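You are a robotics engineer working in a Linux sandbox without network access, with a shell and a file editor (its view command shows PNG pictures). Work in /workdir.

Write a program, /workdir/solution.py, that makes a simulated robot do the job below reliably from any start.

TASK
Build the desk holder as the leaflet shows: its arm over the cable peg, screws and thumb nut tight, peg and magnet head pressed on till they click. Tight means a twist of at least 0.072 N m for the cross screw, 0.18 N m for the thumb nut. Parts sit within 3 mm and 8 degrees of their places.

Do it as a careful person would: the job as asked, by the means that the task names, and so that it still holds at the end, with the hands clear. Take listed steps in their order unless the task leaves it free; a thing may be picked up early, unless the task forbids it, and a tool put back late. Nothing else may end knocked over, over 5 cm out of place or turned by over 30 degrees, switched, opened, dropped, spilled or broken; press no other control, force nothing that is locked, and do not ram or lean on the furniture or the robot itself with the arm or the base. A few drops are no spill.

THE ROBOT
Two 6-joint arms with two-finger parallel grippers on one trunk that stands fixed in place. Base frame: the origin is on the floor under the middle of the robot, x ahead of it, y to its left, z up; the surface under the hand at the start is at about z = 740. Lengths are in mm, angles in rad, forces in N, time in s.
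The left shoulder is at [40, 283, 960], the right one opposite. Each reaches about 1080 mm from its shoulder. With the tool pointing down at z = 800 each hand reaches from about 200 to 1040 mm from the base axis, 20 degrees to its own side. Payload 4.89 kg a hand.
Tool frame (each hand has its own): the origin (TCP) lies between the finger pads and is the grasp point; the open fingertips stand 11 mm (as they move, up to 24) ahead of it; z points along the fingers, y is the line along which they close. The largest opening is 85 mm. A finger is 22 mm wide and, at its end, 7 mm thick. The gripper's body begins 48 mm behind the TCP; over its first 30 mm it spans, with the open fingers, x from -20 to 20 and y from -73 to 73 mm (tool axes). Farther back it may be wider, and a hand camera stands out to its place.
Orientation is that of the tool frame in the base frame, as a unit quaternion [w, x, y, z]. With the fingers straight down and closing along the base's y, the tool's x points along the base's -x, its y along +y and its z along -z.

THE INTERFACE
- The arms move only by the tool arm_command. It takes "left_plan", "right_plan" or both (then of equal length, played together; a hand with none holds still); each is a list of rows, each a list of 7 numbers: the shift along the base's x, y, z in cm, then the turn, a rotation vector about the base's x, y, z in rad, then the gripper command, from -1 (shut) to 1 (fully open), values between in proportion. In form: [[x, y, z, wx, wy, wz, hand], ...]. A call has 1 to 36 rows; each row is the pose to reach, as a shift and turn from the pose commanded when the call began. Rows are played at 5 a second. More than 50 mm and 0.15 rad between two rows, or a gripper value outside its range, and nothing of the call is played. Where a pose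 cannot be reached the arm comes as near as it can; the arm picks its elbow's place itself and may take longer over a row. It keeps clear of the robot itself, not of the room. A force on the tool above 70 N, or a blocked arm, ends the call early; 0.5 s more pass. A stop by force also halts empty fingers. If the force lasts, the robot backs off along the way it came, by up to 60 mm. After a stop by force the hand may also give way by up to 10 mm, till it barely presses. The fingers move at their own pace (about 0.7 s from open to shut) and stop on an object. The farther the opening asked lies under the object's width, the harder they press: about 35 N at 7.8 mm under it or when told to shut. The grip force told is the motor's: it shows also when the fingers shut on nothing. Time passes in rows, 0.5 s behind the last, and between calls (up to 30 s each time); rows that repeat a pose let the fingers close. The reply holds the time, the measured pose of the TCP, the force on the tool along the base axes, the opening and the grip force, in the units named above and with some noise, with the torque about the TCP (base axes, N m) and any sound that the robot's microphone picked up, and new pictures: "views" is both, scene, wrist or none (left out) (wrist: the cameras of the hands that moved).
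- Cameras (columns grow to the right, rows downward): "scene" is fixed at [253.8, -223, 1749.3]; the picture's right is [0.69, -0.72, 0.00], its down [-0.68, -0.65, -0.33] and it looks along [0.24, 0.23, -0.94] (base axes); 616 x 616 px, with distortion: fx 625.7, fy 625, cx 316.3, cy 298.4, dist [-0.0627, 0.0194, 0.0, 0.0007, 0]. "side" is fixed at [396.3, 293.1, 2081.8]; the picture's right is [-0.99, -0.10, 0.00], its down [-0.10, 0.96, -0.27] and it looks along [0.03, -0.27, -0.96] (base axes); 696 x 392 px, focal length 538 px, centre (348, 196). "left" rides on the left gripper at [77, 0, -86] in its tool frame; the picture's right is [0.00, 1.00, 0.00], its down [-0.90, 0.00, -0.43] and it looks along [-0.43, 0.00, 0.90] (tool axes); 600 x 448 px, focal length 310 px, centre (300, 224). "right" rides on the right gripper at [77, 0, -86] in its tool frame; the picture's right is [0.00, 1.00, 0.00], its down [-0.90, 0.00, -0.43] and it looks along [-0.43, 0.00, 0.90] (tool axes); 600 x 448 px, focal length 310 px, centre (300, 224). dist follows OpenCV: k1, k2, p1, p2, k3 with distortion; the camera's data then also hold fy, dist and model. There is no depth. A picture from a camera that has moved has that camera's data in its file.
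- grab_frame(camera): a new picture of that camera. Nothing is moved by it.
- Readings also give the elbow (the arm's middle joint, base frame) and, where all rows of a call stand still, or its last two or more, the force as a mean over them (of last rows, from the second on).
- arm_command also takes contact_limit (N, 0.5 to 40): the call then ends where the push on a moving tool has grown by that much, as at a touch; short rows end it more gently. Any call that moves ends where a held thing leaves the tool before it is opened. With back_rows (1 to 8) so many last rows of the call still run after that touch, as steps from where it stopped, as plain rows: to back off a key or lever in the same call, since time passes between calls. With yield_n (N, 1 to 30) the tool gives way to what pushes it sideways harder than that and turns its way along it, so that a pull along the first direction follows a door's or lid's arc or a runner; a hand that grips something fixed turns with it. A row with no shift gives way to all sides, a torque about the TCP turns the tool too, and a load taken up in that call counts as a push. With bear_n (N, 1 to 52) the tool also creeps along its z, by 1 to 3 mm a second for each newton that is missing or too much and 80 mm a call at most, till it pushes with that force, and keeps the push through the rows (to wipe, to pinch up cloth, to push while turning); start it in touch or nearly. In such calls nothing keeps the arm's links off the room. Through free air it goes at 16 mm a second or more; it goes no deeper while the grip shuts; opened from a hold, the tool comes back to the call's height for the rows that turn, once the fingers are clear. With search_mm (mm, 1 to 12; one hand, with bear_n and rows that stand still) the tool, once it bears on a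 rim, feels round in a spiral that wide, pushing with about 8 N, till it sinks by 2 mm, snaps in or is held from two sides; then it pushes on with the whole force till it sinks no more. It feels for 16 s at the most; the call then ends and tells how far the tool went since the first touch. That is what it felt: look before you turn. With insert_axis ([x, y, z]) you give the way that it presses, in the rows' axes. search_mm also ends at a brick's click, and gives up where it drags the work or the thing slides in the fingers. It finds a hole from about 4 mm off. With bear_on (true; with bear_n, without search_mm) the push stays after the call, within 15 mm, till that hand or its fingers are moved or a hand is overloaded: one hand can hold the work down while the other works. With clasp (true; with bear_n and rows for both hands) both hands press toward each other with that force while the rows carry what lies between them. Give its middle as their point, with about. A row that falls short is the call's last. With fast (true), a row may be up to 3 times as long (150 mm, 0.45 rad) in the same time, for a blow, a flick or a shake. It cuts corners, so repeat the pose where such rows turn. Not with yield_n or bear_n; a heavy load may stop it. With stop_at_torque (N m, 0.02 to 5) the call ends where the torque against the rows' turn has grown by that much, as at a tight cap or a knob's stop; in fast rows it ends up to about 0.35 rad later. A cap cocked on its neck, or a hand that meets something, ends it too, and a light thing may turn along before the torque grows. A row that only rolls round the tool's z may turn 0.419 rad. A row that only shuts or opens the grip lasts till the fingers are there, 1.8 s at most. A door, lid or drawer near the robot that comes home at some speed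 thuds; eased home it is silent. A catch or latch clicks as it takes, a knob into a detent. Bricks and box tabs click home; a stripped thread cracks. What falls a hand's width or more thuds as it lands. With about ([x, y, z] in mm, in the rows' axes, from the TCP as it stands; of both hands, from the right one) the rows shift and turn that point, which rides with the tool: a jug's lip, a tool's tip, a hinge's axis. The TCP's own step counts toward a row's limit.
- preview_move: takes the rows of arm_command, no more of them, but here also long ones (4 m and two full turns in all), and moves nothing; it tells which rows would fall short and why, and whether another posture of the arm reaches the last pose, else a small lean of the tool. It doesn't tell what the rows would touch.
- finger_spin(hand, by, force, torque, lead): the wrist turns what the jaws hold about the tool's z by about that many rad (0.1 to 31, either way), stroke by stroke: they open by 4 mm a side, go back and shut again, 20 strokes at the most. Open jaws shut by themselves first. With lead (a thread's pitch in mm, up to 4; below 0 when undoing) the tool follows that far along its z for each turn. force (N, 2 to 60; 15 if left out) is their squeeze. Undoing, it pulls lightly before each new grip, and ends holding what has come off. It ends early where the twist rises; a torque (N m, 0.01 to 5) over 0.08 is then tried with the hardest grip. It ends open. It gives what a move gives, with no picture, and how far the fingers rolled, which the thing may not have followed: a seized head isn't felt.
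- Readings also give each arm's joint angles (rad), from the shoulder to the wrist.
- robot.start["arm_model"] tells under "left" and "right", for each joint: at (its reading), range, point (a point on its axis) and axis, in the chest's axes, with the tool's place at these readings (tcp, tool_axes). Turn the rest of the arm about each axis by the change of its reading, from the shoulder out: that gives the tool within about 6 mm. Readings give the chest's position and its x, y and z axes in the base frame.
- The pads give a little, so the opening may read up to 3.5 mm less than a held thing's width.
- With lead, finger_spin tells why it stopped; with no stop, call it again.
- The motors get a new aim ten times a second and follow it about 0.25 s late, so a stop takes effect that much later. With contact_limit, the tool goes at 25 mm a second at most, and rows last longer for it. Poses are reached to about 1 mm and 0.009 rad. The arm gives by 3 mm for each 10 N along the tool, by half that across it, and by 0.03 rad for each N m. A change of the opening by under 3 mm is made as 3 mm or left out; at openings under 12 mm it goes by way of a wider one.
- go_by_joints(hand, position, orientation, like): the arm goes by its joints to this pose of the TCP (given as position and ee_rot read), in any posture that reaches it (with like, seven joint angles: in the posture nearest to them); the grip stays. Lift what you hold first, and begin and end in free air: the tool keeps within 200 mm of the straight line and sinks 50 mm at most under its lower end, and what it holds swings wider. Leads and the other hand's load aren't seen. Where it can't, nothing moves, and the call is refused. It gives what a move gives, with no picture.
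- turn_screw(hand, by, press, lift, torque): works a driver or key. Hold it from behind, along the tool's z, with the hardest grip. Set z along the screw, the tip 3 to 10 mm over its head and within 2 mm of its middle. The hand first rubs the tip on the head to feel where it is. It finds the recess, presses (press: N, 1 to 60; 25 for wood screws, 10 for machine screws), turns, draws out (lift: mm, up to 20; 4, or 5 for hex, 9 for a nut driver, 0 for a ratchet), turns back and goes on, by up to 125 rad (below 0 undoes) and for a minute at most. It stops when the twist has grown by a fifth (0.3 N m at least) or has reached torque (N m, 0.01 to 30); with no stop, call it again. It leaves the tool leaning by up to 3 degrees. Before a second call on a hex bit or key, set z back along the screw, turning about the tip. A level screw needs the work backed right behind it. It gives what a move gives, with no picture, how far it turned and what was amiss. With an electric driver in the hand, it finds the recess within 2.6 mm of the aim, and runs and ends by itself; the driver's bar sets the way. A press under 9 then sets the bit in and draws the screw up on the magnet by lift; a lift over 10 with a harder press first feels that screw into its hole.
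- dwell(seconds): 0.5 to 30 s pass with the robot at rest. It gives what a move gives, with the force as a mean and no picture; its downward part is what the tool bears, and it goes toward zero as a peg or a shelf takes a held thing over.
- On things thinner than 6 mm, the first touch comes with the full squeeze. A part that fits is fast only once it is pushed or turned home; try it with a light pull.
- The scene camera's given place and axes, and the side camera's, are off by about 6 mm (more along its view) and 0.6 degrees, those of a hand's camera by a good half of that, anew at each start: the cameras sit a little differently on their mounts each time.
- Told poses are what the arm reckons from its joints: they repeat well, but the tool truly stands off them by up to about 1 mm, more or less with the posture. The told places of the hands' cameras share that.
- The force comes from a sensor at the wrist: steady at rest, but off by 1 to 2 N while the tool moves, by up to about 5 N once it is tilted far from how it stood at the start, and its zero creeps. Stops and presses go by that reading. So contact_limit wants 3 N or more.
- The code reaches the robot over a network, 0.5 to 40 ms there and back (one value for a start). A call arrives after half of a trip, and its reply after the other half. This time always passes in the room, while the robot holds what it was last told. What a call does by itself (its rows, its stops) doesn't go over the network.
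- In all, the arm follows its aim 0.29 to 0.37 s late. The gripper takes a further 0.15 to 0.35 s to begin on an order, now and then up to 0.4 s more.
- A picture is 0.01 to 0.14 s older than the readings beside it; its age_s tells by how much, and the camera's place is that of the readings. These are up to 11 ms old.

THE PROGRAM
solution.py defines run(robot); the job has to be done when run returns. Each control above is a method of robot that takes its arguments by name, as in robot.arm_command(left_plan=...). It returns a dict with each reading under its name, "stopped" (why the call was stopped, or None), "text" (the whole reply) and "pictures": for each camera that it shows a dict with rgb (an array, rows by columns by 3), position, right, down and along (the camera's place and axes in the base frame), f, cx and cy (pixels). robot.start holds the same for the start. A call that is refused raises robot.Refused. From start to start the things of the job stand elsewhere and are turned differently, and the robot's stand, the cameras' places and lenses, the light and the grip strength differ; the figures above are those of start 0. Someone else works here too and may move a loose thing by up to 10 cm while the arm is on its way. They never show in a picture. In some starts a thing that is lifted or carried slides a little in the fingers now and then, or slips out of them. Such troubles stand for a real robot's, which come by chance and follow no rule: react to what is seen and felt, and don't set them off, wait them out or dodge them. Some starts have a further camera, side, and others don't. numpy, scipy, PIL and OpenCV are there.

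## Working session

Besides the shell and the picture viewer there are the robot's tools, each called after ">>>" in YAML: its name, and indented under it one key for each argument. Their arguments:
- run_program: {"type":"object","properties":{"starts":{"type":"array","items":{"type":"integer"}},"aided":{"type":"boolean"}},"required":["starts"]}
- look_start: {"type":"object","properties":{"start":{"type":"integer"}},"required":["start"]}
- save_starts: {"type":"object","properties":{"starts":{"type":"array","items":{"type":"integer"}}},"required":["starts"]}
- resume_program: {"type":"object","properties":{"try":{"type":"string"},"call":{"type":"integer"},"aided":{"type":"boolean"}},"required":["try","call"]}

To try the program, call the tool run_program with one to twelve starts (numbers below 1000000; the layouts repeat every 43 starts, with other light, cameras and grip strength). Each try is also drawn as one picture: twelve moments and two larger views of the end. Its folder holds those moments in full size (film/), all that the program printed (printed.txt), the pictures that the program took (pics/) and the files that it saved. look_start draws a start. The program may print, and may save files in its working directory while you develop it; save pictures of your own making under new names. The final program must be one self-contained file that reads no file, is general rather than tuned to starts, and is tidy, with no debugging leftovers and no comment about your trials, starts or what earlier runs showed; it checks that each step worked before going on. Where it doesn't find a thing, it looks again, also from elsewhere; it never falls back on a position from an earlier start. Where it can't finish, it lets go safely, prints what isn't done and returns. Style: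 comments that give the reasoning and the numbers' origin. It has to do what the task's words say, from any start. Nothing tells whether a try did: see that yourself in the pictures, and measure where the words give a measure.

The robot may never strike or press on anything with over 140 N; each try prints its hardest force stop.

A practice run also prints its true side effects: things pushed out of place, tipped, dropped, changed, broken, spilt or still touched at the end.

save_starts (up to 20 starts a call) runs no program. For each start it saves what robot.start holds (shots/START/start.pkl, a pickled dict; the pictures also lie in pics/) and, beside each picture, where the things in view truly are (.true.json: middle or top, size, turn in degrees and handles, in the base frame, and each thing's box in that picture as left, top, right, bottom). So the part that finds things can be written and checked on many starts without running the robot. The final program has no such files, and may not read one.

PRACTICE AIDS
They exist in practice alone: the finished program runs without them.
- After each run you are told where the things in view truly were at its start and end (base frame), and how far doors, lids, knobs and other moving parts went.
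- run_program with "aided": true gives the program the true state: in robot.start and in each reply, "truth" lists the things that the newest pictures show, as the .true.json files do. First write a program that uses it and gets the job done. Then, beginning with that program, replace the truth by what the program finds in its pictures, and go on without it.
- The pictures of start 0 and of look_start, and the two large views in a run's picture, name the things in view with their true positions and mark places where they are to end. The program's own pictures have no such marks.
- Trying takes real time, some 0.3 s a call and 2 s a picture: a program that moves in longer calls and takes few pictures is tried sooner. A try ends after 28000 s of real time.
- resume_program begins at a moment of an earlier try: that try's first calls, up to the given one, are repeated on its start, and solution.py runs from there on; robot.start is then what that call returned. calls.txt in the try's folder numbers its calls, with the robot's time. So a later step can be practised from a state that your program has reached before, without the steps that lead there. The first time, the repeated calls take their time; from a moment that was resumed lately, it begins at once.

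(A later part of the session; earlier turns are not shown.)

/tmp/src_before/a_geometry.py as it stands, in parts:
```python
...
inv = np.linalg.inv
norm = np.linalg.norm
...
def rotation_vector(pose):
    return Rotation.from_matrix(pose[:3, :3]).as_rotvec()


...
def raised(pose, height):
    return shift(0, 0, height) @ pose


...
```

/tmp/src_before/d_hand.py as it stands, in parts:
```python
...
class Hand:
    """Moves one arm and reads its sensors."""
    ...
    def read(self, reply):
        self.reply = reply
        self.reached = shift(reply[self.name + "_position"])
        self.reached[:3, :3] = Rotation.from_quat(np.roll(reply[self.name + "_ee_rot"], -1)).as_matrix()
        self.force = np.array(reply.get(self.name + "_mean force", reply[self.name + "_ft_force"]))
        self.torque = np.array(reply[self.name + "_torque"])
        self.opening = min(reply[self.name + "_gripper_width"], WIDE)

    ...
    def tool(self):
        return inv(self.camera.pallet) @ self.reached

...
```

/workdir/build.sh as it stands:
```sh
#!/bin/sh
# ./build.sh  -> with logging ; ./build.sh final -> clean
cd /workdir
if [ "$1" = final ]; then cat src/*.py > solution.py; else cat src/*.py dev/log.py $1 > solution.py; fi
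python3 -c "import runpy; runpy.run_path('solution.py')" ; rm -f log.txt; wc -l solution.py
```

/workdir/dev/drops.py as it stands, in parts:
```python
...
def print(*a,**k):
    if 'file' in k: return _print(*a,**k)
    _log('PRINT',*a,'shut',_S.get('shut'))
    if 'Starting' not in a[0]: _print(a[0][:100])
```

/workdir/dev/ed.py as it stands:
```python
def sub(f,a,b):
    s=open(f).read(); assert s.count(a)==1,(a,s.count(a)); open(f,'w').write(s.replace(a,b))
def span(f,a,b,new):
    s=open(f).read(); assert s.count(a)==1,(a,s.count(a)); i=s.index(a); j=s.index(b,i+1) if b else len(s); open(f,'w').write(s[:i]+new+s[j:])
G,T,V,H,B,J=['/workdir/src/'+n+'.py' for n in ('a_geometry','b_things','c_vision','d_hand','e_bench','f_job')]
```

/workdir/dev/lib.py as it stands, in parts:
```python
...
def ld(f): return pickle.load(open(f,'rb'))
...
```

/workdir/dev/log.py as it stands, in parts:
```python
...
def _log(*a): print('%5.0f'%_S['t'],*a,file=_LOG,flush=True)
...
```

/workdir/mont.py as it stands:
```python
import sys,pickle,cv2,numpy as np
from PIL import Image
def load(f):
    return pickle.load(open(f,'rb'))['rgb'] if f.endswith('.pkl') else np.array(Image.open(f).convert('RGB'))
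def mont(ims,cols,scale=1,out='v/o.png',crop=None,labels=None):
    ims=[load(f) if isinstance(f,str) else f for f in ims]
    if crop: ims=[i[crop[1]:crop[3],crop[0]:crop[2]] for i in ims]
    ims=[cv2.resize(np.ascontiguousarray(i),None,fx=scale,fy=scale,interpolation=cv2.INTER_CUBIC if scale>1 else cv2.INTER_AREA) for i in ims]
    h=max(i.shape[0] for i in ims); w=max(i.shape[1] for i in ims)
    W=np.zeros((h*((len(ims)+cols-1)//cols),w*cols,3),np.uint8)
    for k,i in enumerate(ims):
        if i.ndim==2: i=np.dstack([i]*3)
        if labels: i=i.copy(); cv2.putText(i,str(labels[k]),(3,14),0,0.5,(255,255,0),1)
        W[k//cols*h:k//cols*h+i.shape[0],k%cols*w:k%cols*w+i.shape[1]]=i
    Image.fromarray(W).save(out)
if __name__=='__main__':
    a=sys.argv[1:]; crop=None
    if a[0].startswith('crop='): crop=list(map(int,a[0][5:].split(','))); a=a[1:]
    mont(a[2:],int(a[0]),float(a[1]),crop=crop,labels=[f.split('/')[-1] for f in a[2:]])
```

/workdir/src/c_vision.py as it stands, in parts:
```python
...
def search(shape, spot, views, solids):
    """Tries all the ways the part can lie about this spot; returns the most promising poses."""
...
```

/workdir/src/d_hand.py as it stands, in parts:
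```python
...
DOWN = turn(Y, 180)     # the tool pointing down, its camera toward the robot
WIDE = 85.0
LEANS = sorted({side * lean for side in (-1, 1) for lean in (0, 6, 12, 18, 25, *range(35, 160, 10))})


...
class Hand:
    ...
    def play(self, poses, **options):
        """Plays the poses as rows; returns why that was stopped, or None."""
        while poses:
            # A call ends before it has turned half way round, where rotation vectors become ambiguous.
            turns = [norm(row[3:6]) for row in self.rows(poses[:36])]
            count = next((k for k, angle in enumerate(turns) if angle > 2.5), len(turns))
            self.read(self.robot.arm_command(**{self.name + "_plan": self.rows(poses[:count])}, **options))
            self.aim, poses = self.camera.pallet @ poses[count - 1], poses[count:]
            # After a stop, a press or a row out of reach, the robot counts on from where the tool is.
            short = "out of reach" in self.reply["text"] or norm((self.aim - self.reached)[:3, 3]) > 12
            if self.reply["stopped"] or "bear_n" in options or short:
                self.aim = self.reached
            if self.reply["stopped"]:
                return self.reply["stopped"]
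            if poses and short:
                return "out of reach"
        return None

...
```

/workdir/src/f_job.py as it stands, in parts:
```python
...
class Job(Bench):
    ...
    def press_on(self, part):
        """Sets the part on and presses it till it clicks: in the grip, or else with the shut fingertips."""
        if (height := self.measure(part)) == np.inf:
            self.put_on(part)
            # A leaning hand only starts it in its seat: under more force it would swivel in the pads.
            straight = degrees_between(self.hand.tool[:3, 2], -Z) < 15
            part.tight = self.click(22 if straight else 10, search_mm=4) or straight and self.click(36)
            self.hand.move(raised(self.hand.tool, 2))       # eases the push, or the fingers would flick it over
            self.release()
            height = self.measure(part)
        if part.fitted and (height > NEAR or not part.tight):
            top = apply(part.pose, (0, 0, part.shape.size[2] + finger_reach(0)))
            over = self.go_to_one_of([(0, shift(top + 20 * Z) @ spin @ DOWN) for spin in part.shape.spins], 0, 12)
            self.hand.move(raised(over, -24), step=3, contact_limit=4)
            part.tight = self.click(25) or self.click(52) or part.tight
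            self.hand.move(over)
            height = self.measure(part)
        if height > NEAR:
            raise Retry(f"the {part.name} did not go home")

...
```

```bash
cd /workdir && grep -a -E " play |PRINT" runs/040_start78/log.txt | grep -A5 -E "bear_n': (10|2|5|3)" | cut -c1-170 | head -50
```

```text
  174    play 8 {'bear_n': 10, 'search_mm': 4, 'insert_axis': [0, 0, -1]} err [ 0.1  0.4 -0.7] [ -6.39 -18.5   22.47] F [-1.64  0.67  7.55]
  175    play 4 {'bear_n': 10, 'insert_axis': [0, 0, -1]} err [-0.3 -0.2 -0.2] [ 4.9  -4.77 -1.11] F [-1.74 -1.08  8.71]
  176    play 2 {} err [ 0.1 -0.  -2. ] [-1.69 -0.73 -0.73] F [-1.1 -0.2  6.3]
  178    play 3 {} err [ 0.1 -0.  -1.9] [-1.69 -0.73 -0.73] F [-0.59 -0.2  -0.3 ]
  180    play 5 {} err [ 0.37 -0.09 -5.23] [-7.6   6.46 -0.06] F [-1.4  0.6 -0.4]
  183    play 10 {'fast': True} err [-0.12  0.42 -3.42] [ 1.28  1.11 -1.48] F [ 0.  -0.6  0.7]
  185    play 3 {} err [-0.03 -0.08 -2.62] [-1.64  4.41 -1.64] F [-0.19 -0.24  0.02]
--
  199    play 8 {'bear_n': 25} err [ 0.3  0.2 -5.2] [-2.44 -3.17  0.01] F [-2.92 -4.64 19.22]
  200    play 4 {'bear_n': 25} err [-0.1  0.  -0.1] [-0. -0.  0.] F [-4.96 -6.28 25.06]
  201    play 2 {} err [ -0.5    0.46 -10.93] [ 5.19  3.44 -1.12] F [-0.1 -0.6  0.1]
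  204    play 9 {'fast': True} err [ 0.09 -0.9  -6.65] [ 0.35 -3.39  1.97] F [-0.3 -0.6 -0.2]
  204 PRINT Starting over with pressing in the cable peg: the hand fell short of its aim
  206    play 6 {'fast': True} err [-0.21  0.1  -4.05] [ 0.35 -3.39  1.97] F [-0.5 -0.4 -0.4]
  208    play 3 {} err [-0.21  0.1  -3.95] [ 0.35 -3.39  1.97] F [-0.54 -0.58 -0.32]
--
  229    play 8 {'bear_n': 25} err [ 0.5  0.3 -0.4] [-2.83 -2.82  0.  ] F [-4.95 -4.82 21.91]
  230    play 4 {'bear_n': 25} err [0. 0. 0.] [ 0. -0. -0.] F [-5.93 -5.64 25.3 ]
  232    play 8 {'bear_n': 52} err [ 0.1  0.2 -0.3] [-1.42 -1.41 -1.42] F [-10.5   -9.92  48.17]
  234    play 4 {'bear_n': 52} err [ 0.   0.1 -0. ] [-0.  0.  0.] F [-11.4  -10.85  51.46]
  235    play 2 {} err [  0.34  -0.17 -20.82] [ 4.17 -1.27 -3.08] F [ 1.2 -0.4  5.6]
  238    play 10 {'fast': True} err [-0.56 -0.42 -1.63] [4.75 3.57 4.68] F [-0.6 -0.4  0. ]
  240    play 3 {} err [-0.66 -0.52 -1.53] [4.75 3.57 4.68] F [-0.64 -0.52 -0.17]
  244    play 16 {'fast': True} err [-0.28  0.15 -1.49] [ 0.3  -0.02  8.03] F [-0.4  0.2  0.3]
  244 PRINT The desk holder is built.
```

```bash
cd /workdir && cat > /tmp/e.py <<'E'
exec(open('/workdir/dev/ed.py').read())
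sub(H,'''WIDE = 85.0
''','''WIDE = 85.0
GIVE = 0.42             # mm for each N that the tool bears down with, as measured from its commanded pose
''')
sub(H,'''            # After a stop, a press or a row out of reach, the robot counts on from where the tool is.
''','''            # After a stop or a row out of reach the robot counts on from where the tool is; after a press,
            # from as much deeper as the arm gave.
''')
sub(H,'''or short:
                self.aim = self.reached
''','''or short:
                self.aim = raised(self.reached, -GIVE * np.clip(self.force[2], 0, options.get("bear_n", 0)))
''')
sub(J,'''raised(self.hand.tool, 2))       # eases''','''raised(self.hand.tool, -2))      # eases''')
E
python3 /tmp/e.py; cat > /tmp/m.py <<'E'
_pl=Hand.play
def _pl2(self,poses,**o):
    t=poses[-1]; r=_pl(self,poses,**o)
    if not r and 'bear_n' not in o and norm((self.tool-t)[:3,3])>1.3: _log('   play',len(poses),o,'err',(self.tool-t)[:3,3],rotation_vector(self.tool@inv(t))*1e3,'F',self.force)
    return r
Hand.play=_pl2
E
./build.sh /tmp/m.py
```

```text
2132 solution.py
```

>>> run_program:
  starts: [78,57]
  aided: true

```text
start 78: the program ran to its end; ended at 1647 s after 842 calls; force stops 0; side effects: none; picture: runs/041_start78/film.png
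truly, at the start (base frame, mm): flanged column middle [546.0, 254.0, 815.0], turned 95.0 degrees; foot cover middle [303.0, 195.0, 759.0], turned -118.0 degrees; holder arm middle [510.0, -60.0, 773.0], turned -90.0 degrees; nylon washer middle [395.0, -60.0, 762.0], turned -90.0 degrees; cross screw middle [415.0, 240.0, 771.0], turned -90.0 degrees; cross screw middle [415.0, 190.0, 771.0], turned -90.0 degrees; thumb nut middle [362.0, 94.0, 759.0], turned -9.0 degrees; magnet head middle [460.0, -140.0, 761.0], turned 103.0 degrees; cable peg middle [253.0, 99.0, 750.0], turned 90.0 degrees; red-sealed box middle [606.0, 533.0, 807.0], turned -90.0 degrees; blue-sealed box middle [664.0, 535.0, 807.0], turned -90.0 degrees; green-sealed box middle [548.0, 535.0, 807.0], turned -90.0 degrees; orange-sealed box middle [722.0, 533.0, 807.0], turned -90.0 degrees; cross screwdriver middle [453.0, 329.0, 854.0], turned 81.0 degrees; ribbed foam stand middle [635.0, 535.0, 757.0], turned -90.0 degrees; desk holder leaflet middle [726.0, 128.0, 873.0], turned -91.0 degrees
truly, at the end (base frame, mm): flanged column middle [500.0, 70.0, 824.0], turned 89.0 degrees; foot cover middle [500.0, 70.0, 768.0], turned -91.0 degrees; holder arm middle [474.0, 71.0, 879.0], turned -91.0 degrees; nylon washer middle [500.0, 70.0, 878.0], turned -91.0 degrees; thumb nut middle [500.0, 70.0, 887.0], turned -20.0 degrees; magnet head middle [448.0, 71.0, 892.0], turned 102.0 degrees; cable peg middle [447.0, 71.0, 766.0], turned -15.0 degrees; green-sealed box middle [548.0, 535.0, 807.0], turned -90.0 degrees; red-sealed box middle [606.0, 533.0, 807.0], turned -90.0 degrees; blue-sealed box middle [664.0, 535.0, 807.0], turned -90.0 degrees; export carton right bottom flap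 middle [550.0, 755.0, 744.0], turned to -0.0 degrees (shut 90.0, open 0.0); cross screwdriver middle [455.0, 327.0, 854.0], turned 105.0 degrees; export carton back bottom flap middle [546.0, 785.0, 751.0], turned to 0.0 degrees (shut 90.0, open 0.0); ribbed foam stand middle [635.0, 535.0, 757.0], turned -90.0 degrees; orange-sealed box middle [722.0, 533.0, 807.0], turned -90.0 degrees; export carton back wall middle [660.0, 785.0, 751.0], turned to 178.0 degrees (shut 90.0, open 0.0)
truly, parts that move: export carton right bottom flap turns from 90 (shut) to 0 (open) degrees: -0 at the start, -0 to -0 on the way, -0 at the end; export carton back bottom flap turns from 90 (shut) to 0 (open) degrees: 0 at the start, 0 to 0 on the way, 0 at the end; export carton back wall turns from 90 (shut) to 0 (open) degrees: 178 at the start, 178 to 178 on the way, 178 at the end
Starting over with tightening the screws: a screw is not down on the flange
The desk holder is built.

start 57: the program ran to its end; ended at 1426 s after 671 calls; force stops 0; side effects: none; picture: runs/041_start57/film.png
truly, at the start (base frame, mm): flanged column middle [380.0, -79.0, 815.0], turned 26.0 degrees; foot cover middle [384.0, 142.0, 759.0], turned -152.0 degrees; holder arm middle [610.0, -210.0, 773.0], turned -90.0 degrees; nylon washer middle [495.0, -210.0, 762.0], turned -90.0 degrees; cross screw middle [515.0, 90.0, 771.0], turned -90.0 degrees; cross screw middle [515.0, 40.0, 771.0], turned -90.0 degrees; thumb nut middle [439.0, -262.0, 759.0], turned -141.0 degrees; magnet head middle [564.0, -306.0, 761.0], turned -66.0 degrees; cable peg middle [412.0, -348.0, 764.0], turned 59.0 degrees; cross screwdriver middle [553.0, 179.0, 854.0], turned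 81.0 degrees; weighted base middle [575.0, -80.0, 758.0], turned -90.0 degrees; desk holder pallet middle [535.0, -80.0, 781.0], turned -90.0 degrees; desk holder leaflet middle [831.0, -3.0, 873.0], turned -93.0 degrees; green-sealed box middle [648.0, 385.0, 807.0], turned -90.0 degrees; red-sealed box middle [706.0, 383.0, 807.0], turned -90.0 degrees; blue-sealed box middle [764.0, 385.0, 807.0], turned -90.0 degrees
truly, at the end (base frame, mm): flanged column middle [601.0, -80.0, 824.0], turned 90.0 degrees; foot cover middle [600.0, -79.0, 768.0], turned 91.0 degrees; holder arm middle [575.0, -79.0, 879.0], turned -91.0 degrees; nylon washer middle [601.0, -80.0, 878.0], turned -92.0 degrees; thumb nut middle [601.0, -80.0, 887.0], turned -171.0 degrees; magnet head middle [549.0, -79.0, 892.0], turned -60.0 degrees; cable peg middle [547.0, -80.0, 766.0], turned 59.0 degrees; export carton back bottom flap middle [646.0, 635.0, 751.0], turned to 0.0 degrees (shut 90.0, open 0.0); green-sealed box middle [648.0, 385.0, 807.0], turned -90.0 degrees; export carton front bottom flap middle [646.0, 785.0, 742.0], turned to 0.0 degrees (shut 90.0, open 0.0)
truly, parts that move: export carton back bottom flap turns from 90 (shut) to 0 (open) degrees: 0 at the start, 0 to 0 on the way, 0 at the end; export carton right bottom flap turns from 90 (shut) to 0 (open) degrees: -0 at the start, -0 to -0 on the way, -0 at the end; export carton front bottom flap turns from 90 (shut) to 0 (open) degrees: 0 at the start, 0 to 0 on the way, 0 at the end
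The desk holder is built.
```

```bash
cd /workdir && for s in 78 57; do grep -a -c " play " runs/041_start$s/log.txt; grep -a -E " play |#[0-9]+ [atf]" runs/041_start$s/log.txt | awk '/ play /{if(!p){print substr(l,1,120); print substr($0,1,130)}; p=1; next} {l=$0;p=0}' | head -24; done
```

```text
12
  181    #127 arm_comma {'bear_n': 10, 'insert_axis': [0, 0, -1]} p [435.3, 61.4, 793.7] F [8.9, -14.1, 11.3] T -0.27 w 
  182    play 2 {} err [0.  0.3 2. ] [-0.79  4.57  2.22] F [  9.3 -12.3   7. ]
 1069    #530 turn_scre {} p [501.6, 40.4, 942.3] F [0.0, -0.4, -0.7] T 0.01 w 29.1 ['turned: 0.052', 'stopped: the twis
 1149    play 32 {'contact_limit': 4} err [-0.36  0.06  1.43] [ 2.38 -2.78 -1.24] F [ 0.4 -0.6  2. ]
 1631    #828 arm_comma {'bear_n': 22} p [447.5, 71.2, 908.5] F [-3.3, -4.7, 22.6] T -0.02 w 56.1 []
 1632    play 2 {} err [ 0.1 -0.   2.1] [ 0.01  0.02 -1.92] F [-1.1 -2.1  9.5]
10
  126    #90 arm_comma {'bear_n': 22} p [547.1, -79.8, 786.9] F [-3.7, 3.5, 22.5] T 0.0 w 19.9 []
  127    play 2 {} err [0. 0. 2.] [ 0. -0.  0.] F [-0.5  0.8  9.4]
  826    #351 turn_scre {} p [599.6, -108.9, 942.1] F [1.2, -0.1, -0.5] T -0.2 w 29.2 ['turned: 11.03', 'stopped: the tw
  859    play 2 {} err [-0.06 -0.05 -1.8 ] [ 0.71 -1.88  2.41] F [ 1.2 -0.1 -5.1]
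  920    #416 arm_comma {'contact_limit': 3} p [554.6, 175.9, 931.3] F [0.3, -0.3, -0.8] T 0.0 w 29.2 ['touch']
  926    play 9 {} err [-1.09  1.04 -0.61] [ 0. -0.  0.] F [ 0.4 -0.7 -1.3]
 1074    #522 arm_comma {'bear_n': 4} p [601.1, -79.4, 891.0] F [-0.5, 0.0, 4.6] T 0.0 w 23.9 []
 1076    play 3 {} err [-0.    0.1   1.55] [-0. -0. -0.] F [ 0.16 -0.45  0.2 ]
 1411    #657 arm_comma {'bear_n': 22} p [548.2, -79.3, 909.3] F [-3.8, -3.2, 20.5] T 0.03 w 55.6 []
 1412    play 2 {} err [0.1 0.  2.1] [-0.26  1.98  0.01] F [-1.8 -2.2  9.5]
```

```bash
cd /workdir && grep -a -E "turn_scre|measure \[screw|PRINT" runs/041_start78/log.txt | cut -c1-250; echo; grep -a -h "measure \[screw\] -> -" runs/03[6-9]*/log.txt runs/041*/log.txt | awk '{print $5}' | sort -n | tr '\n' ' '
```

```text
  342 measure [screw] -> 0.13 [fit(64.4 29.7 8.1 t0.0 y0.1) s0.50 m41 fit(65.4 27.2 4.9 t0.4 y0.1) s0.53 m45] v40 true(-20 169 19 t0)(64 28 15 t0)
  406 measure [screw] -> 0.05 [fit(64.6 -28.6 8.0 t0.0 y0.0) s0.57 m90 fit(64.5 -28.8 8.2 t0.3 y0.0) s0.59 m95] v46 true(65 -30 15 t0)(64 28 15 t0)
  415 measure [screw] -> 0.13 [fit(64.4 29.6 8.1 t0.0 y0.2) s0.51 m79 fit(64.7 29.4 7.4 t0.2 y0.2) s0.51 m79] v48 true(65 -30 15 t0)(64 28 15 t0)
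  537    #346 turn_scre {} p [500.1, 98.4, 950.3] F [-0.6, -0.1, -1.6] T 0.01 w 29.1 ['turned: 15.324']
  589    #351 turn_scre {} p [499.8, 98.4, 949.0] F [-0.6, -0.3, -2.1] T -0.01 w 29.1 ['turned: 9.704']
  636    #356 turn_scre {} p [499.3, 98.1, 942.2] F [0.0, -0.3, 0.9] T -0.11 w 29.1 ['turned: 7.365', 'stopped: the twist has grown']
  746    #395 turn_scre {} p [499.5, 41.4, 950.5] F [0.2, -0.6, -1.3] T 0.01 w 29.1 ['turned: 14.277']
  804    #400 turn_scre {} p [498.3, 41.1, 948.7] F [0.0, -0.4, -1.6] T 0.03 w 29.1 ['turned: 8.43']
  859    #405 turn_scre {} p [498.2, 41.4, 947.3] F [0.5, -0.2, -2.2] T 0.03 w 29.1 ['turned: 3.159']
  885    #410 turn_scre {} p [498.8, 39.5, 941.8] F [-0.3, -0.6, 0.1] T 0.02 w 29.1 ['turned: 0.052', 'stopped: the twist has grown']
  974 measure [screw] -> -3.83 [fit(64.2 29.5 4.2 t0.0 y0.2) s0.55 m94 fit(64.3 29.3 4.1 t0.1 y0.2) s0.57 m101] v62 true(65 -28 11 t0)(65 30 11 t0)
  981 measure [screw] -> -1.79 [fit(64.1 -28.2 6.2 t0.0 y-0.2) s0.45 m64 fit(64.5 -27.9 3.1 t0.3 y-0.2) s0.51 m68] v64 true(65 -28 11 t0)(65 30 11 t0)
  981 PRINT Starting over with tightening the screws: a screw is not down on the flange
  988 measure [screw] -> -3.71 [fit(64.1 -28.5 4.3 t0.0 y-0.2) s0.56 m95 fit(64.1 -28.5 4.6 t0.4 y-0.2) s0.56 m96] v66 true(65 -28 11 t0)(65 30 11 t0)
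 1069    #530 turn_scre {} p [501.6, 40.4, 942.3] F [0.0, -0.4, -0.7] T 0.01 w 29.1 ['turned: 0.052', 'stopped: the twist has grown']
 1177 measure [screw] -> -3.71 [fit(64.3 29.5 4.3 t0.0 y-0.0) s0.60 m110 fit(64.2 29.5 4.3 t0.2 y-0.0) s0.59 m109] v77 true(65 -28 12 t0)(65 30 11 t0)
 1183 measure [screw] -> -3.85 [fit(64.3 -28.3 4.2 t0.0 y-0.2) s0.47 m70 fit(64.5 -28.4 4.3 t0.4 y-0.2) s0.49 m79] v79 true(65 -28 12 t0)(65 30 11 t0)
 1642 PRINT The desk holder is built.

-5.07 -5.03 -4.73 -4.72 -4.63 -4.57 -4.56 -4.56 -4.30 -4.18 -4.14 -4.09 -4.05 -4.03 -4.02 -3.98 -3.97 -3.92 -3.90 -3.86 -3.86 -3.86 -3.85 -3.84 -3.84 -3.84 -3.84 -3.83 -3.80 -3.80 -3.78 -3.78 -3.77 -3.77 -3.75 -3.72 -3.71 -3.71 -3.68 -3.68 -3.63 -3.62 -3.62 -3.62 -3.60 -3.57 -3.55 -3.55 -3.44 -3.42 -3.35 -3.11 -2.96 -2.64 -2.60 -2.26 -2.05 -1.79 -0.76 -0.67 -0.59 -0.57 -0.46 -0.45 -0.42 -0.36 -0.36 -0.35 -0.27 -0.23 -0.23 -0.21 -0.20 -0.20 -0.20 -0.19 -0.17 -0.15 -0.12 -0.02 -0.02 -0.02 -0.02 -0.01 -0.01 
```

```bash
cd /workdir && cat > dev/turns.py <<'E'
import glob,re,sys
for r in sorted(sum((glob.glob('runs/'+a) for a in sys.argv[1:]),[])):
    out=[]
    for l in open(r+'/log.txt'):
        if 'turn_scre' in l and '#' in l:
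            t=re.search(r'turned: (\S+?)\'',l); T=re.search(r' T (\S+)',l)[1]
            rest=re.sub(r"\['turned: \S+?'",'',l[l.rindex(' w ')+8:].strip())
            out.append('%.1f'%float(t[1]) + (' TW(%s)|'%T if 'twist has grown' in l else rest[:50] if len(rest)>2 else ''))
    print(r[5:8],r[-2:],*out)
E
python3 dev/turns.py '036_*' '039_*' '041_*'
```

```text
036 56 12.7 1.9 9.5 0.0 TW(0.01)| 2.6, 'stopped: the bit has found no recess'] 14.2 6.7 0.0 TW(-0.01)|
036 58 10.8 8.4 3.0 1.9 TW(-0.02)| 17.8 1.9 4.7 0.1 TW(0.0)|
036 59 12.6 3.1 3.1 2.5 TW(0.0)| 12.3 1.9 3.0 5.6 TW(-0.18)|
036 60 15.8 8.4 3.2 0.1 TW(-0.01)| 15.8 1.9 9.5 0.1 TW(-0.02)|
036 61 8.4 3.2 3.0 3.2 0.1 TW(-0.02)| 3.7, 'stopped: the bit has found no recess'] 6.7 3.2 1.1 TW(-0.01)|
036 62 8.4 3.1 3.0 6.0 TW(-0.18)| 13.2 8.2 1.9 0.0 TW(0.01)|
036 63 8.3 3.2 9.5 0.1 TW(0.01)| 15.2 6.7 3.2 0.1 TW(0.0)|
036 64 8.4 11.6 4.7 0.1 TW(0.0)| 14.3 1.9 3.0 2.4 TW(0.01)|
036 65 12.5 11.8 1.9 0.1 TW(-0.03)| 9.4, 'stopped: the bit has found no recess'] 9.7, 'stopped: the bit has found no recess'] 10.1 TW(0.0)|
036 66 14.6 1.9 9.5 0.1 TW(0.01)| 8.4 3.2 3.0 3.2 0.0 TW(0.02)|
036 67 12.5 9.2 1.9 0.3 TW(-0.01)| 12.9 1.9 3.0 3.2 0.1 TW(-0.01)|
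036 68 12.0 3.2 3.2 4.5 TW(-0.01)| 17.4 1.9 3.0 0.1 TW(0.0)|
039 71 6.0 3.2 3.2 9.5 0.1 TW(0.0)| 12.5 1.9 9.5 0.1 TW(0.01)|
039 72 10.9 10.4 8.3 0.0 TW(-0.02)| 12.7 1.9 3.0 3.2 0.0 TW(-0.02)|
039 73 3.5, 'stopped: the bit has found no recess'] 12.7 8.2 0.0 TW(0.05)| 8.4 3.2 4.7, 'stopped: the bit has found no recess'] 2.7 TW(0.03)|
039 74 7.9 13.8 3.1 0.3 TW(-0.01)| 11.0 1.9 3.1 3.0 0.0 TW(-0.03)|
039 75 16.3 6.7 4.7 0.1 TW(-0.01)| 13.0 1.9 9.5 0.0 TW(-0.02)|
039 76 14.3 1.9 3.2 1.7 TW(-0.01)| 13.1 1.9 3.0 3.2 0.1 TW(-0.01)|
039 77 12.6 8.2 3.1 0.0 TW(0.0)| 11.0 6.7 3.1 0.8 TW(0.0)|
039 78 15.1 12.2 1.9 0.1 TW(0.02)| 14.3 10.4 1.9 0.1 TW(0.01)|
039 79 6.2, 'stopped: the bit has found no recess'] 11.1, 'stopped: the bit has found no recess'] 10.0 TW(-0.19)| 16.9 6.7 3.1 0.1 TW(-0.03)|
039 80 15.3 6.7 3.1 0.1 TW(0.0)| 14.2 6.7 7.0 TW(-0.17)|
039 81 7.7 3.2 3.2 4.7, 'stopped: the bit has found no recess'] 0.1 TW(0.0)| 12.7 1.9 3.0 5.7 TW(-0.17)|
039 82 15.1 1.9 3.2 1.4 TW(0.0)| 8.3 8.3 1.9 3.9 TW(0.0)|
041 57 8.4 9.5 8.3 0.3 TW(0.01)| 8.3 9.5 11.0 TW(-0.2)|
041 78 15.3 9.7 7.4 TW(-0.11)| 14.3 8.4 3.2 0.1 TW(0.02)| 0.1 TW(0.01)|
```

```bash
cd /workdir && cat > /tmp/t.py <<'E'
exec(open('/workdir/dev/lib.py').read())
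for n in (46,62,64,66,77,79): print(n,[(t['centre'],t['yaw']) for t in ld(f'runs/041_start78/v{n}.pkl')['truth'] if t['name'].endswith('screw')])
E
python3 /tmp/t.py; grep -a -A8 "#410 turn" runs/041_start78/log.txt | cut -c1-150; grep -a -A8 "#356 turn" runs/041_start78/log.txt | cut -c1-150
```

```text
46 [([500.0, 41.0, 767.0], -122.0), ([499.0, 99.0, 767.0], -97.0)]
62 [([500.0, 42.0, 763.0], -3.0), ([500.0, 100.0, 763.0], 20.0)]
64 [([500.0, 42.0, 763.0], -3.0), ([500.0, 100.0, 763.0], 20.0)]
66 [([500.0, 42.0, 763.0], -3.0), ([500.0, 100.0, 763.0], 20.0)]
77 [([500.0, 42.0, 763.0], -14.0), ([500.0, 100.0, 763.0], 20.0)]
79 [([500.0, 42.0, 763.0], -14.0), ([500.0, 100.0, 763.0], 20.0)]
  885    #410 turn_scre {} p [498.8, 39.5, 941.8] F [-0.3, -0.6, 0.1] T 0.02 w 29.1 ['turned: 0.052', 'stopped: the twist has grown']
  885    screw in tool [ -0.16   0.49 168.03] [64 -31 190 lean 0 -0 spin -12]
  888 feel [] -> [-0.34  0.03] [ 63.52 -30.5  190.02]
  892 feel [] -> [-1.89  0.02] [ 63.52 -30.2  191.82]
  896 feel [] -> [-2.39  0.02] [ 63.52 -30.2  193.52]
  900 feel [] -> [-2.85  0.02] [ 63.42 -30.4  196.22]
  904 feel [] -> [-2.51  0.02] [ 63.73 -30.3  197.92]
  909 feel [] -> [-2.4   0.03] [ 63.93 -30.1  203.12]
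  931 check_hold v57 d [ 0.34  0.02 -3.24] [-0.   -0.12  0.  ] fit(19.7 255.6 91.5 t0.3 y-0.4) s0.72 m139
  636    #356 turn_scre {} p [499.3, 98.1, 942.2] F [0.0, -0.3, 0.9] T -0.11 w 29.1 ['turned: 7.365', 'stopped: the twist has grown']
  636    screw in tool [ -0.3    0.12 168.46] [64 28 190 lean 0 -0 spin 14]
  639 feel [] -> [-0.08  0.  ] [ 64.    28.21 190.36]
  643 feel [] -> [-1.36  0.01] [ 64.    28.21 192.26]
  647 feel [] -> [-1.42  0.  ] [ 64.    27.91 193.96]
  651 feel [] -> [-2.29  0.01] [ 64.    28.11 196.46]
  655 feel [] -> [-2.    0.01] [ 64.1   28.31 198.36]
  670 check_hold v55 d [-0.01  0.38 -0.01] [-0.11  0.   -0.  ] fit(26.0 -18.9 41.1 t0.3 y0.3) s0.61 m103
  674 feel [] -> [-1.26  0.02] [ 26.3  -20.   216.84]
```

```bash
cd /workdir && cat > dev/yaws.py <<'E'
import glob,re,sys,pickle
for r in sorted(sum((glob.glob('runs/'+a) for a in sys.argv[1:]),[])):
    N=len(glob.glob(r+'/v*.pkl')); seq={-1:[],1:[]}; col=None
    for n in range(1,N+1):
        T=pickle.load(open(f'{r}/v{n}.pkl','rb'))['truth'] or []
        for t in T:
            if t['name'].endswith('column') and t['centre'][2]==824: col=t
        for t in T:
            if col and t['name'].endswith('screw') and abs(t['centre'][0]-col['centre'][0])<3 and abs(abs(d:=t['centre'][1]-col['centre'][1])-29)<3:
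                s=seq[1 if d>0 else -1]; e=(int(t['centre'][2]),int(t['yaw']))
                if not s or s[-1]!=e: s.append(e)
    out=[]
    for k in (1,-1):
        lo=[y for z,y in seq[k] if z>=767]; hi=[y for z,y in seq[k] if z<=763]
        out.append('%4s'%((hi[-1]-lo[-1])%360 if lo and hi else '?'))
    print(r[5:8],r[-2:],*out,end=' ; ')
E
python3 dev/yaws.py '036_*' '039_*' '041_*'
```

```text
036 56  121  174 ; 036 58  120  119 ; 036 59  117  119 ; 036 60  121  117 ; 036 61  121  118 ; 036 62  124  121 ; 036 63  122  120 ; 036 64  123  120 ; 036 65  121  118 ; 036 66  122  119 ; 036 67  123  119 ; 036 68  124  120 ; 039 71  122  120 ; 039 72  122  118 ; 039 73  121  116 ; 039 74  123  118 ; 039 75  117  120 ; 039 76  123  117 ; 039 77  121  119 ; 039 78  118  118 ; 039 79  117  111 ; 039 80  120  122 ; 039 81  112  125 ; 039 82  124  118 ; 041 57  120  124 ; 041 78  117  108 ; 
```

```bash
cd /workdir && cat > /tmp/t.py <<'E'
import pickle,glob
r='runs/036_start56'; last=None
for n in range(1,len(glob.glob(r+'/v*.pkl'))+1):
    T=pickle.load(open(f'{r}/v{n}.pkl','rb'))['truth'] or []
    e=[(t['centre'],t['yaw'],t['tilt']) for t in T if t['name'].endswith('screw') and t['centre'][2]<770]
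    if e and e!=last: print(n,e); last=e
E
python3 /tmp/t.py | tail -12; grep -a -E "turn_scre|measure \[screw|PRINT" runs/036_start56/log.txt | cut -c1-150 | tail -16
```

```text
38 [([600.0, 149.0, 767.0], -56.0, 0)]
44 [([600.0, 91.0, 767.0], -95.0, 0), ([600.0, 149.0, 767.0], -56.0, 0)]
48 [([600.0, 149.0, 767.0], -56.0, 0)]
50 [([600.0, 91.0, 767.0], -95.0, 0), ([600.0, 149.0, 767.0], -56.0, 0)]
54 [([600.0, 91.0, 767.0], -95.0, 0), ([600.0, 149.0, 763.0], 65.0, 0)]
58 [([600.0, 91.0, 767.0], -153.0, 0), ([600.0, 149.0, 763.0], 65.0, 0)]
61 [([600.0, 91.0, 763.0], 21.0, 0), ([600.0, 149.0, 763.0], 65.0, 0)]
62 [([600.0, 149.0, 763.0], 65.0, 0)]
63 [([600.0, 91.0, 763.0], 21.0, 0), ([600.0, 149.0, 763.0], 65.0, 0)]
68 [([600.0, 149.0, 763.0], 65.0, 0)]
   94 PRINT Starting over with pressing in the cable peg: stopped in row 10 (left hand): the held thing left the tool; the commanded pose is now the m
  298 measure [screw] -> 0.25 [fit(65.0 29.2 8.2 t0.0 y-0.2) s0.55 m95 fit(65.0 29.3 8.5 t0.2 y-0.2) s0.55 m96] v39 true(65 29 15 t0)
  366 measure [screw] -> -0.02 [fit(64.5 -28.8 8.0 t0.0 y-0.4) s0.58 m107 fit(64.6 -28.7 7.4 t0.5 y-0.4) s0.59 m109] v45 true(65 -29 15 t0)(65 29 15 t
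  373 measure [screw] -> 0.01 [fit(65.0 29.1 8.0 t0.0 y-0.3) s0.57 m100 fit(64.9 29.5 8.7 t0.3 y-0.3) s0.54 m93] v47 true(65 -29 15 t0)(65 29 15 t0)
  491    #322 turn_scre {} p [598.6, 149.7, 949.6] F [-0.8, -0.8, -0.9] T 0.0 w 29.1 ['turned: 12.689']
  544    #327 turn_scre {} p [599.4, 150.4, 949.4] F [-0.6, -0.6, -1.0] T -0.01 w 29.1 ['turned: 1.92']
  607    #332 turn_scre {} p [599.5, 150.0, 948.0] F [-0.5, -0.5, -1.0] T 0.0 w 29.1 ['turned: 9.46']
  654    #337 turn_scre {} p [600.8, 148.8, 942.2] F [0.4, -0.6, 1.1] T 0.01 w 29.1 ['turned: 0.035', 'stopped: the twist has grown']
  749    #382 turn_scre {} p [599.7, 92.2, 936.3] F [0.0, -0.4, -0.9] T 0.0 w 29.1 ['turned: 2.635', 'stopped: the bit has found no recess']
  853    #425 turn_scre {} p [600.0, 92.8, 934.6] F [0.0, -0.6, -0.8] T 0.0 w 29.1 ['turned: 14.242']
  916    #430 turn_scre {} p [599.3, 91.1, 932.7] F [-0.6, -0.4, -1.2] T -0.03 w 29.1 ['turned: 6.685']
  946    #435 turn_scre {} p [601.2, 93.0, 927.2] F [0.1, -0.7, 0.7] T -0.01 w 29.1 ['turned: 0.035', 'stopped: the twist has grown']
 1030 measure [screw] -> -3.92 [fit(64.9 29.6 4.1 t0.0 y-0.2) s0.63 m119 fit(64.9 29.8 4.3 t0.3 y-0.2) s0.63 m120] v65 true(65 -29 11 t0)(65 29 11 t0)
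 1037 measure [screw] -> -3.68 [fit(64.7 -28.9 4.3 t0.0 y-0.3) s0.58 m105 fit(64.5 -28.9 4.7 t0.2 y-0.3) s0.58 m107] v67 true(65 -29 11 t0)(65 29 11 t
 1532 PRINT The desk holder is built.
```

```bash
cd /workdir
./build.sh
```

```text
2126 solution.py
```

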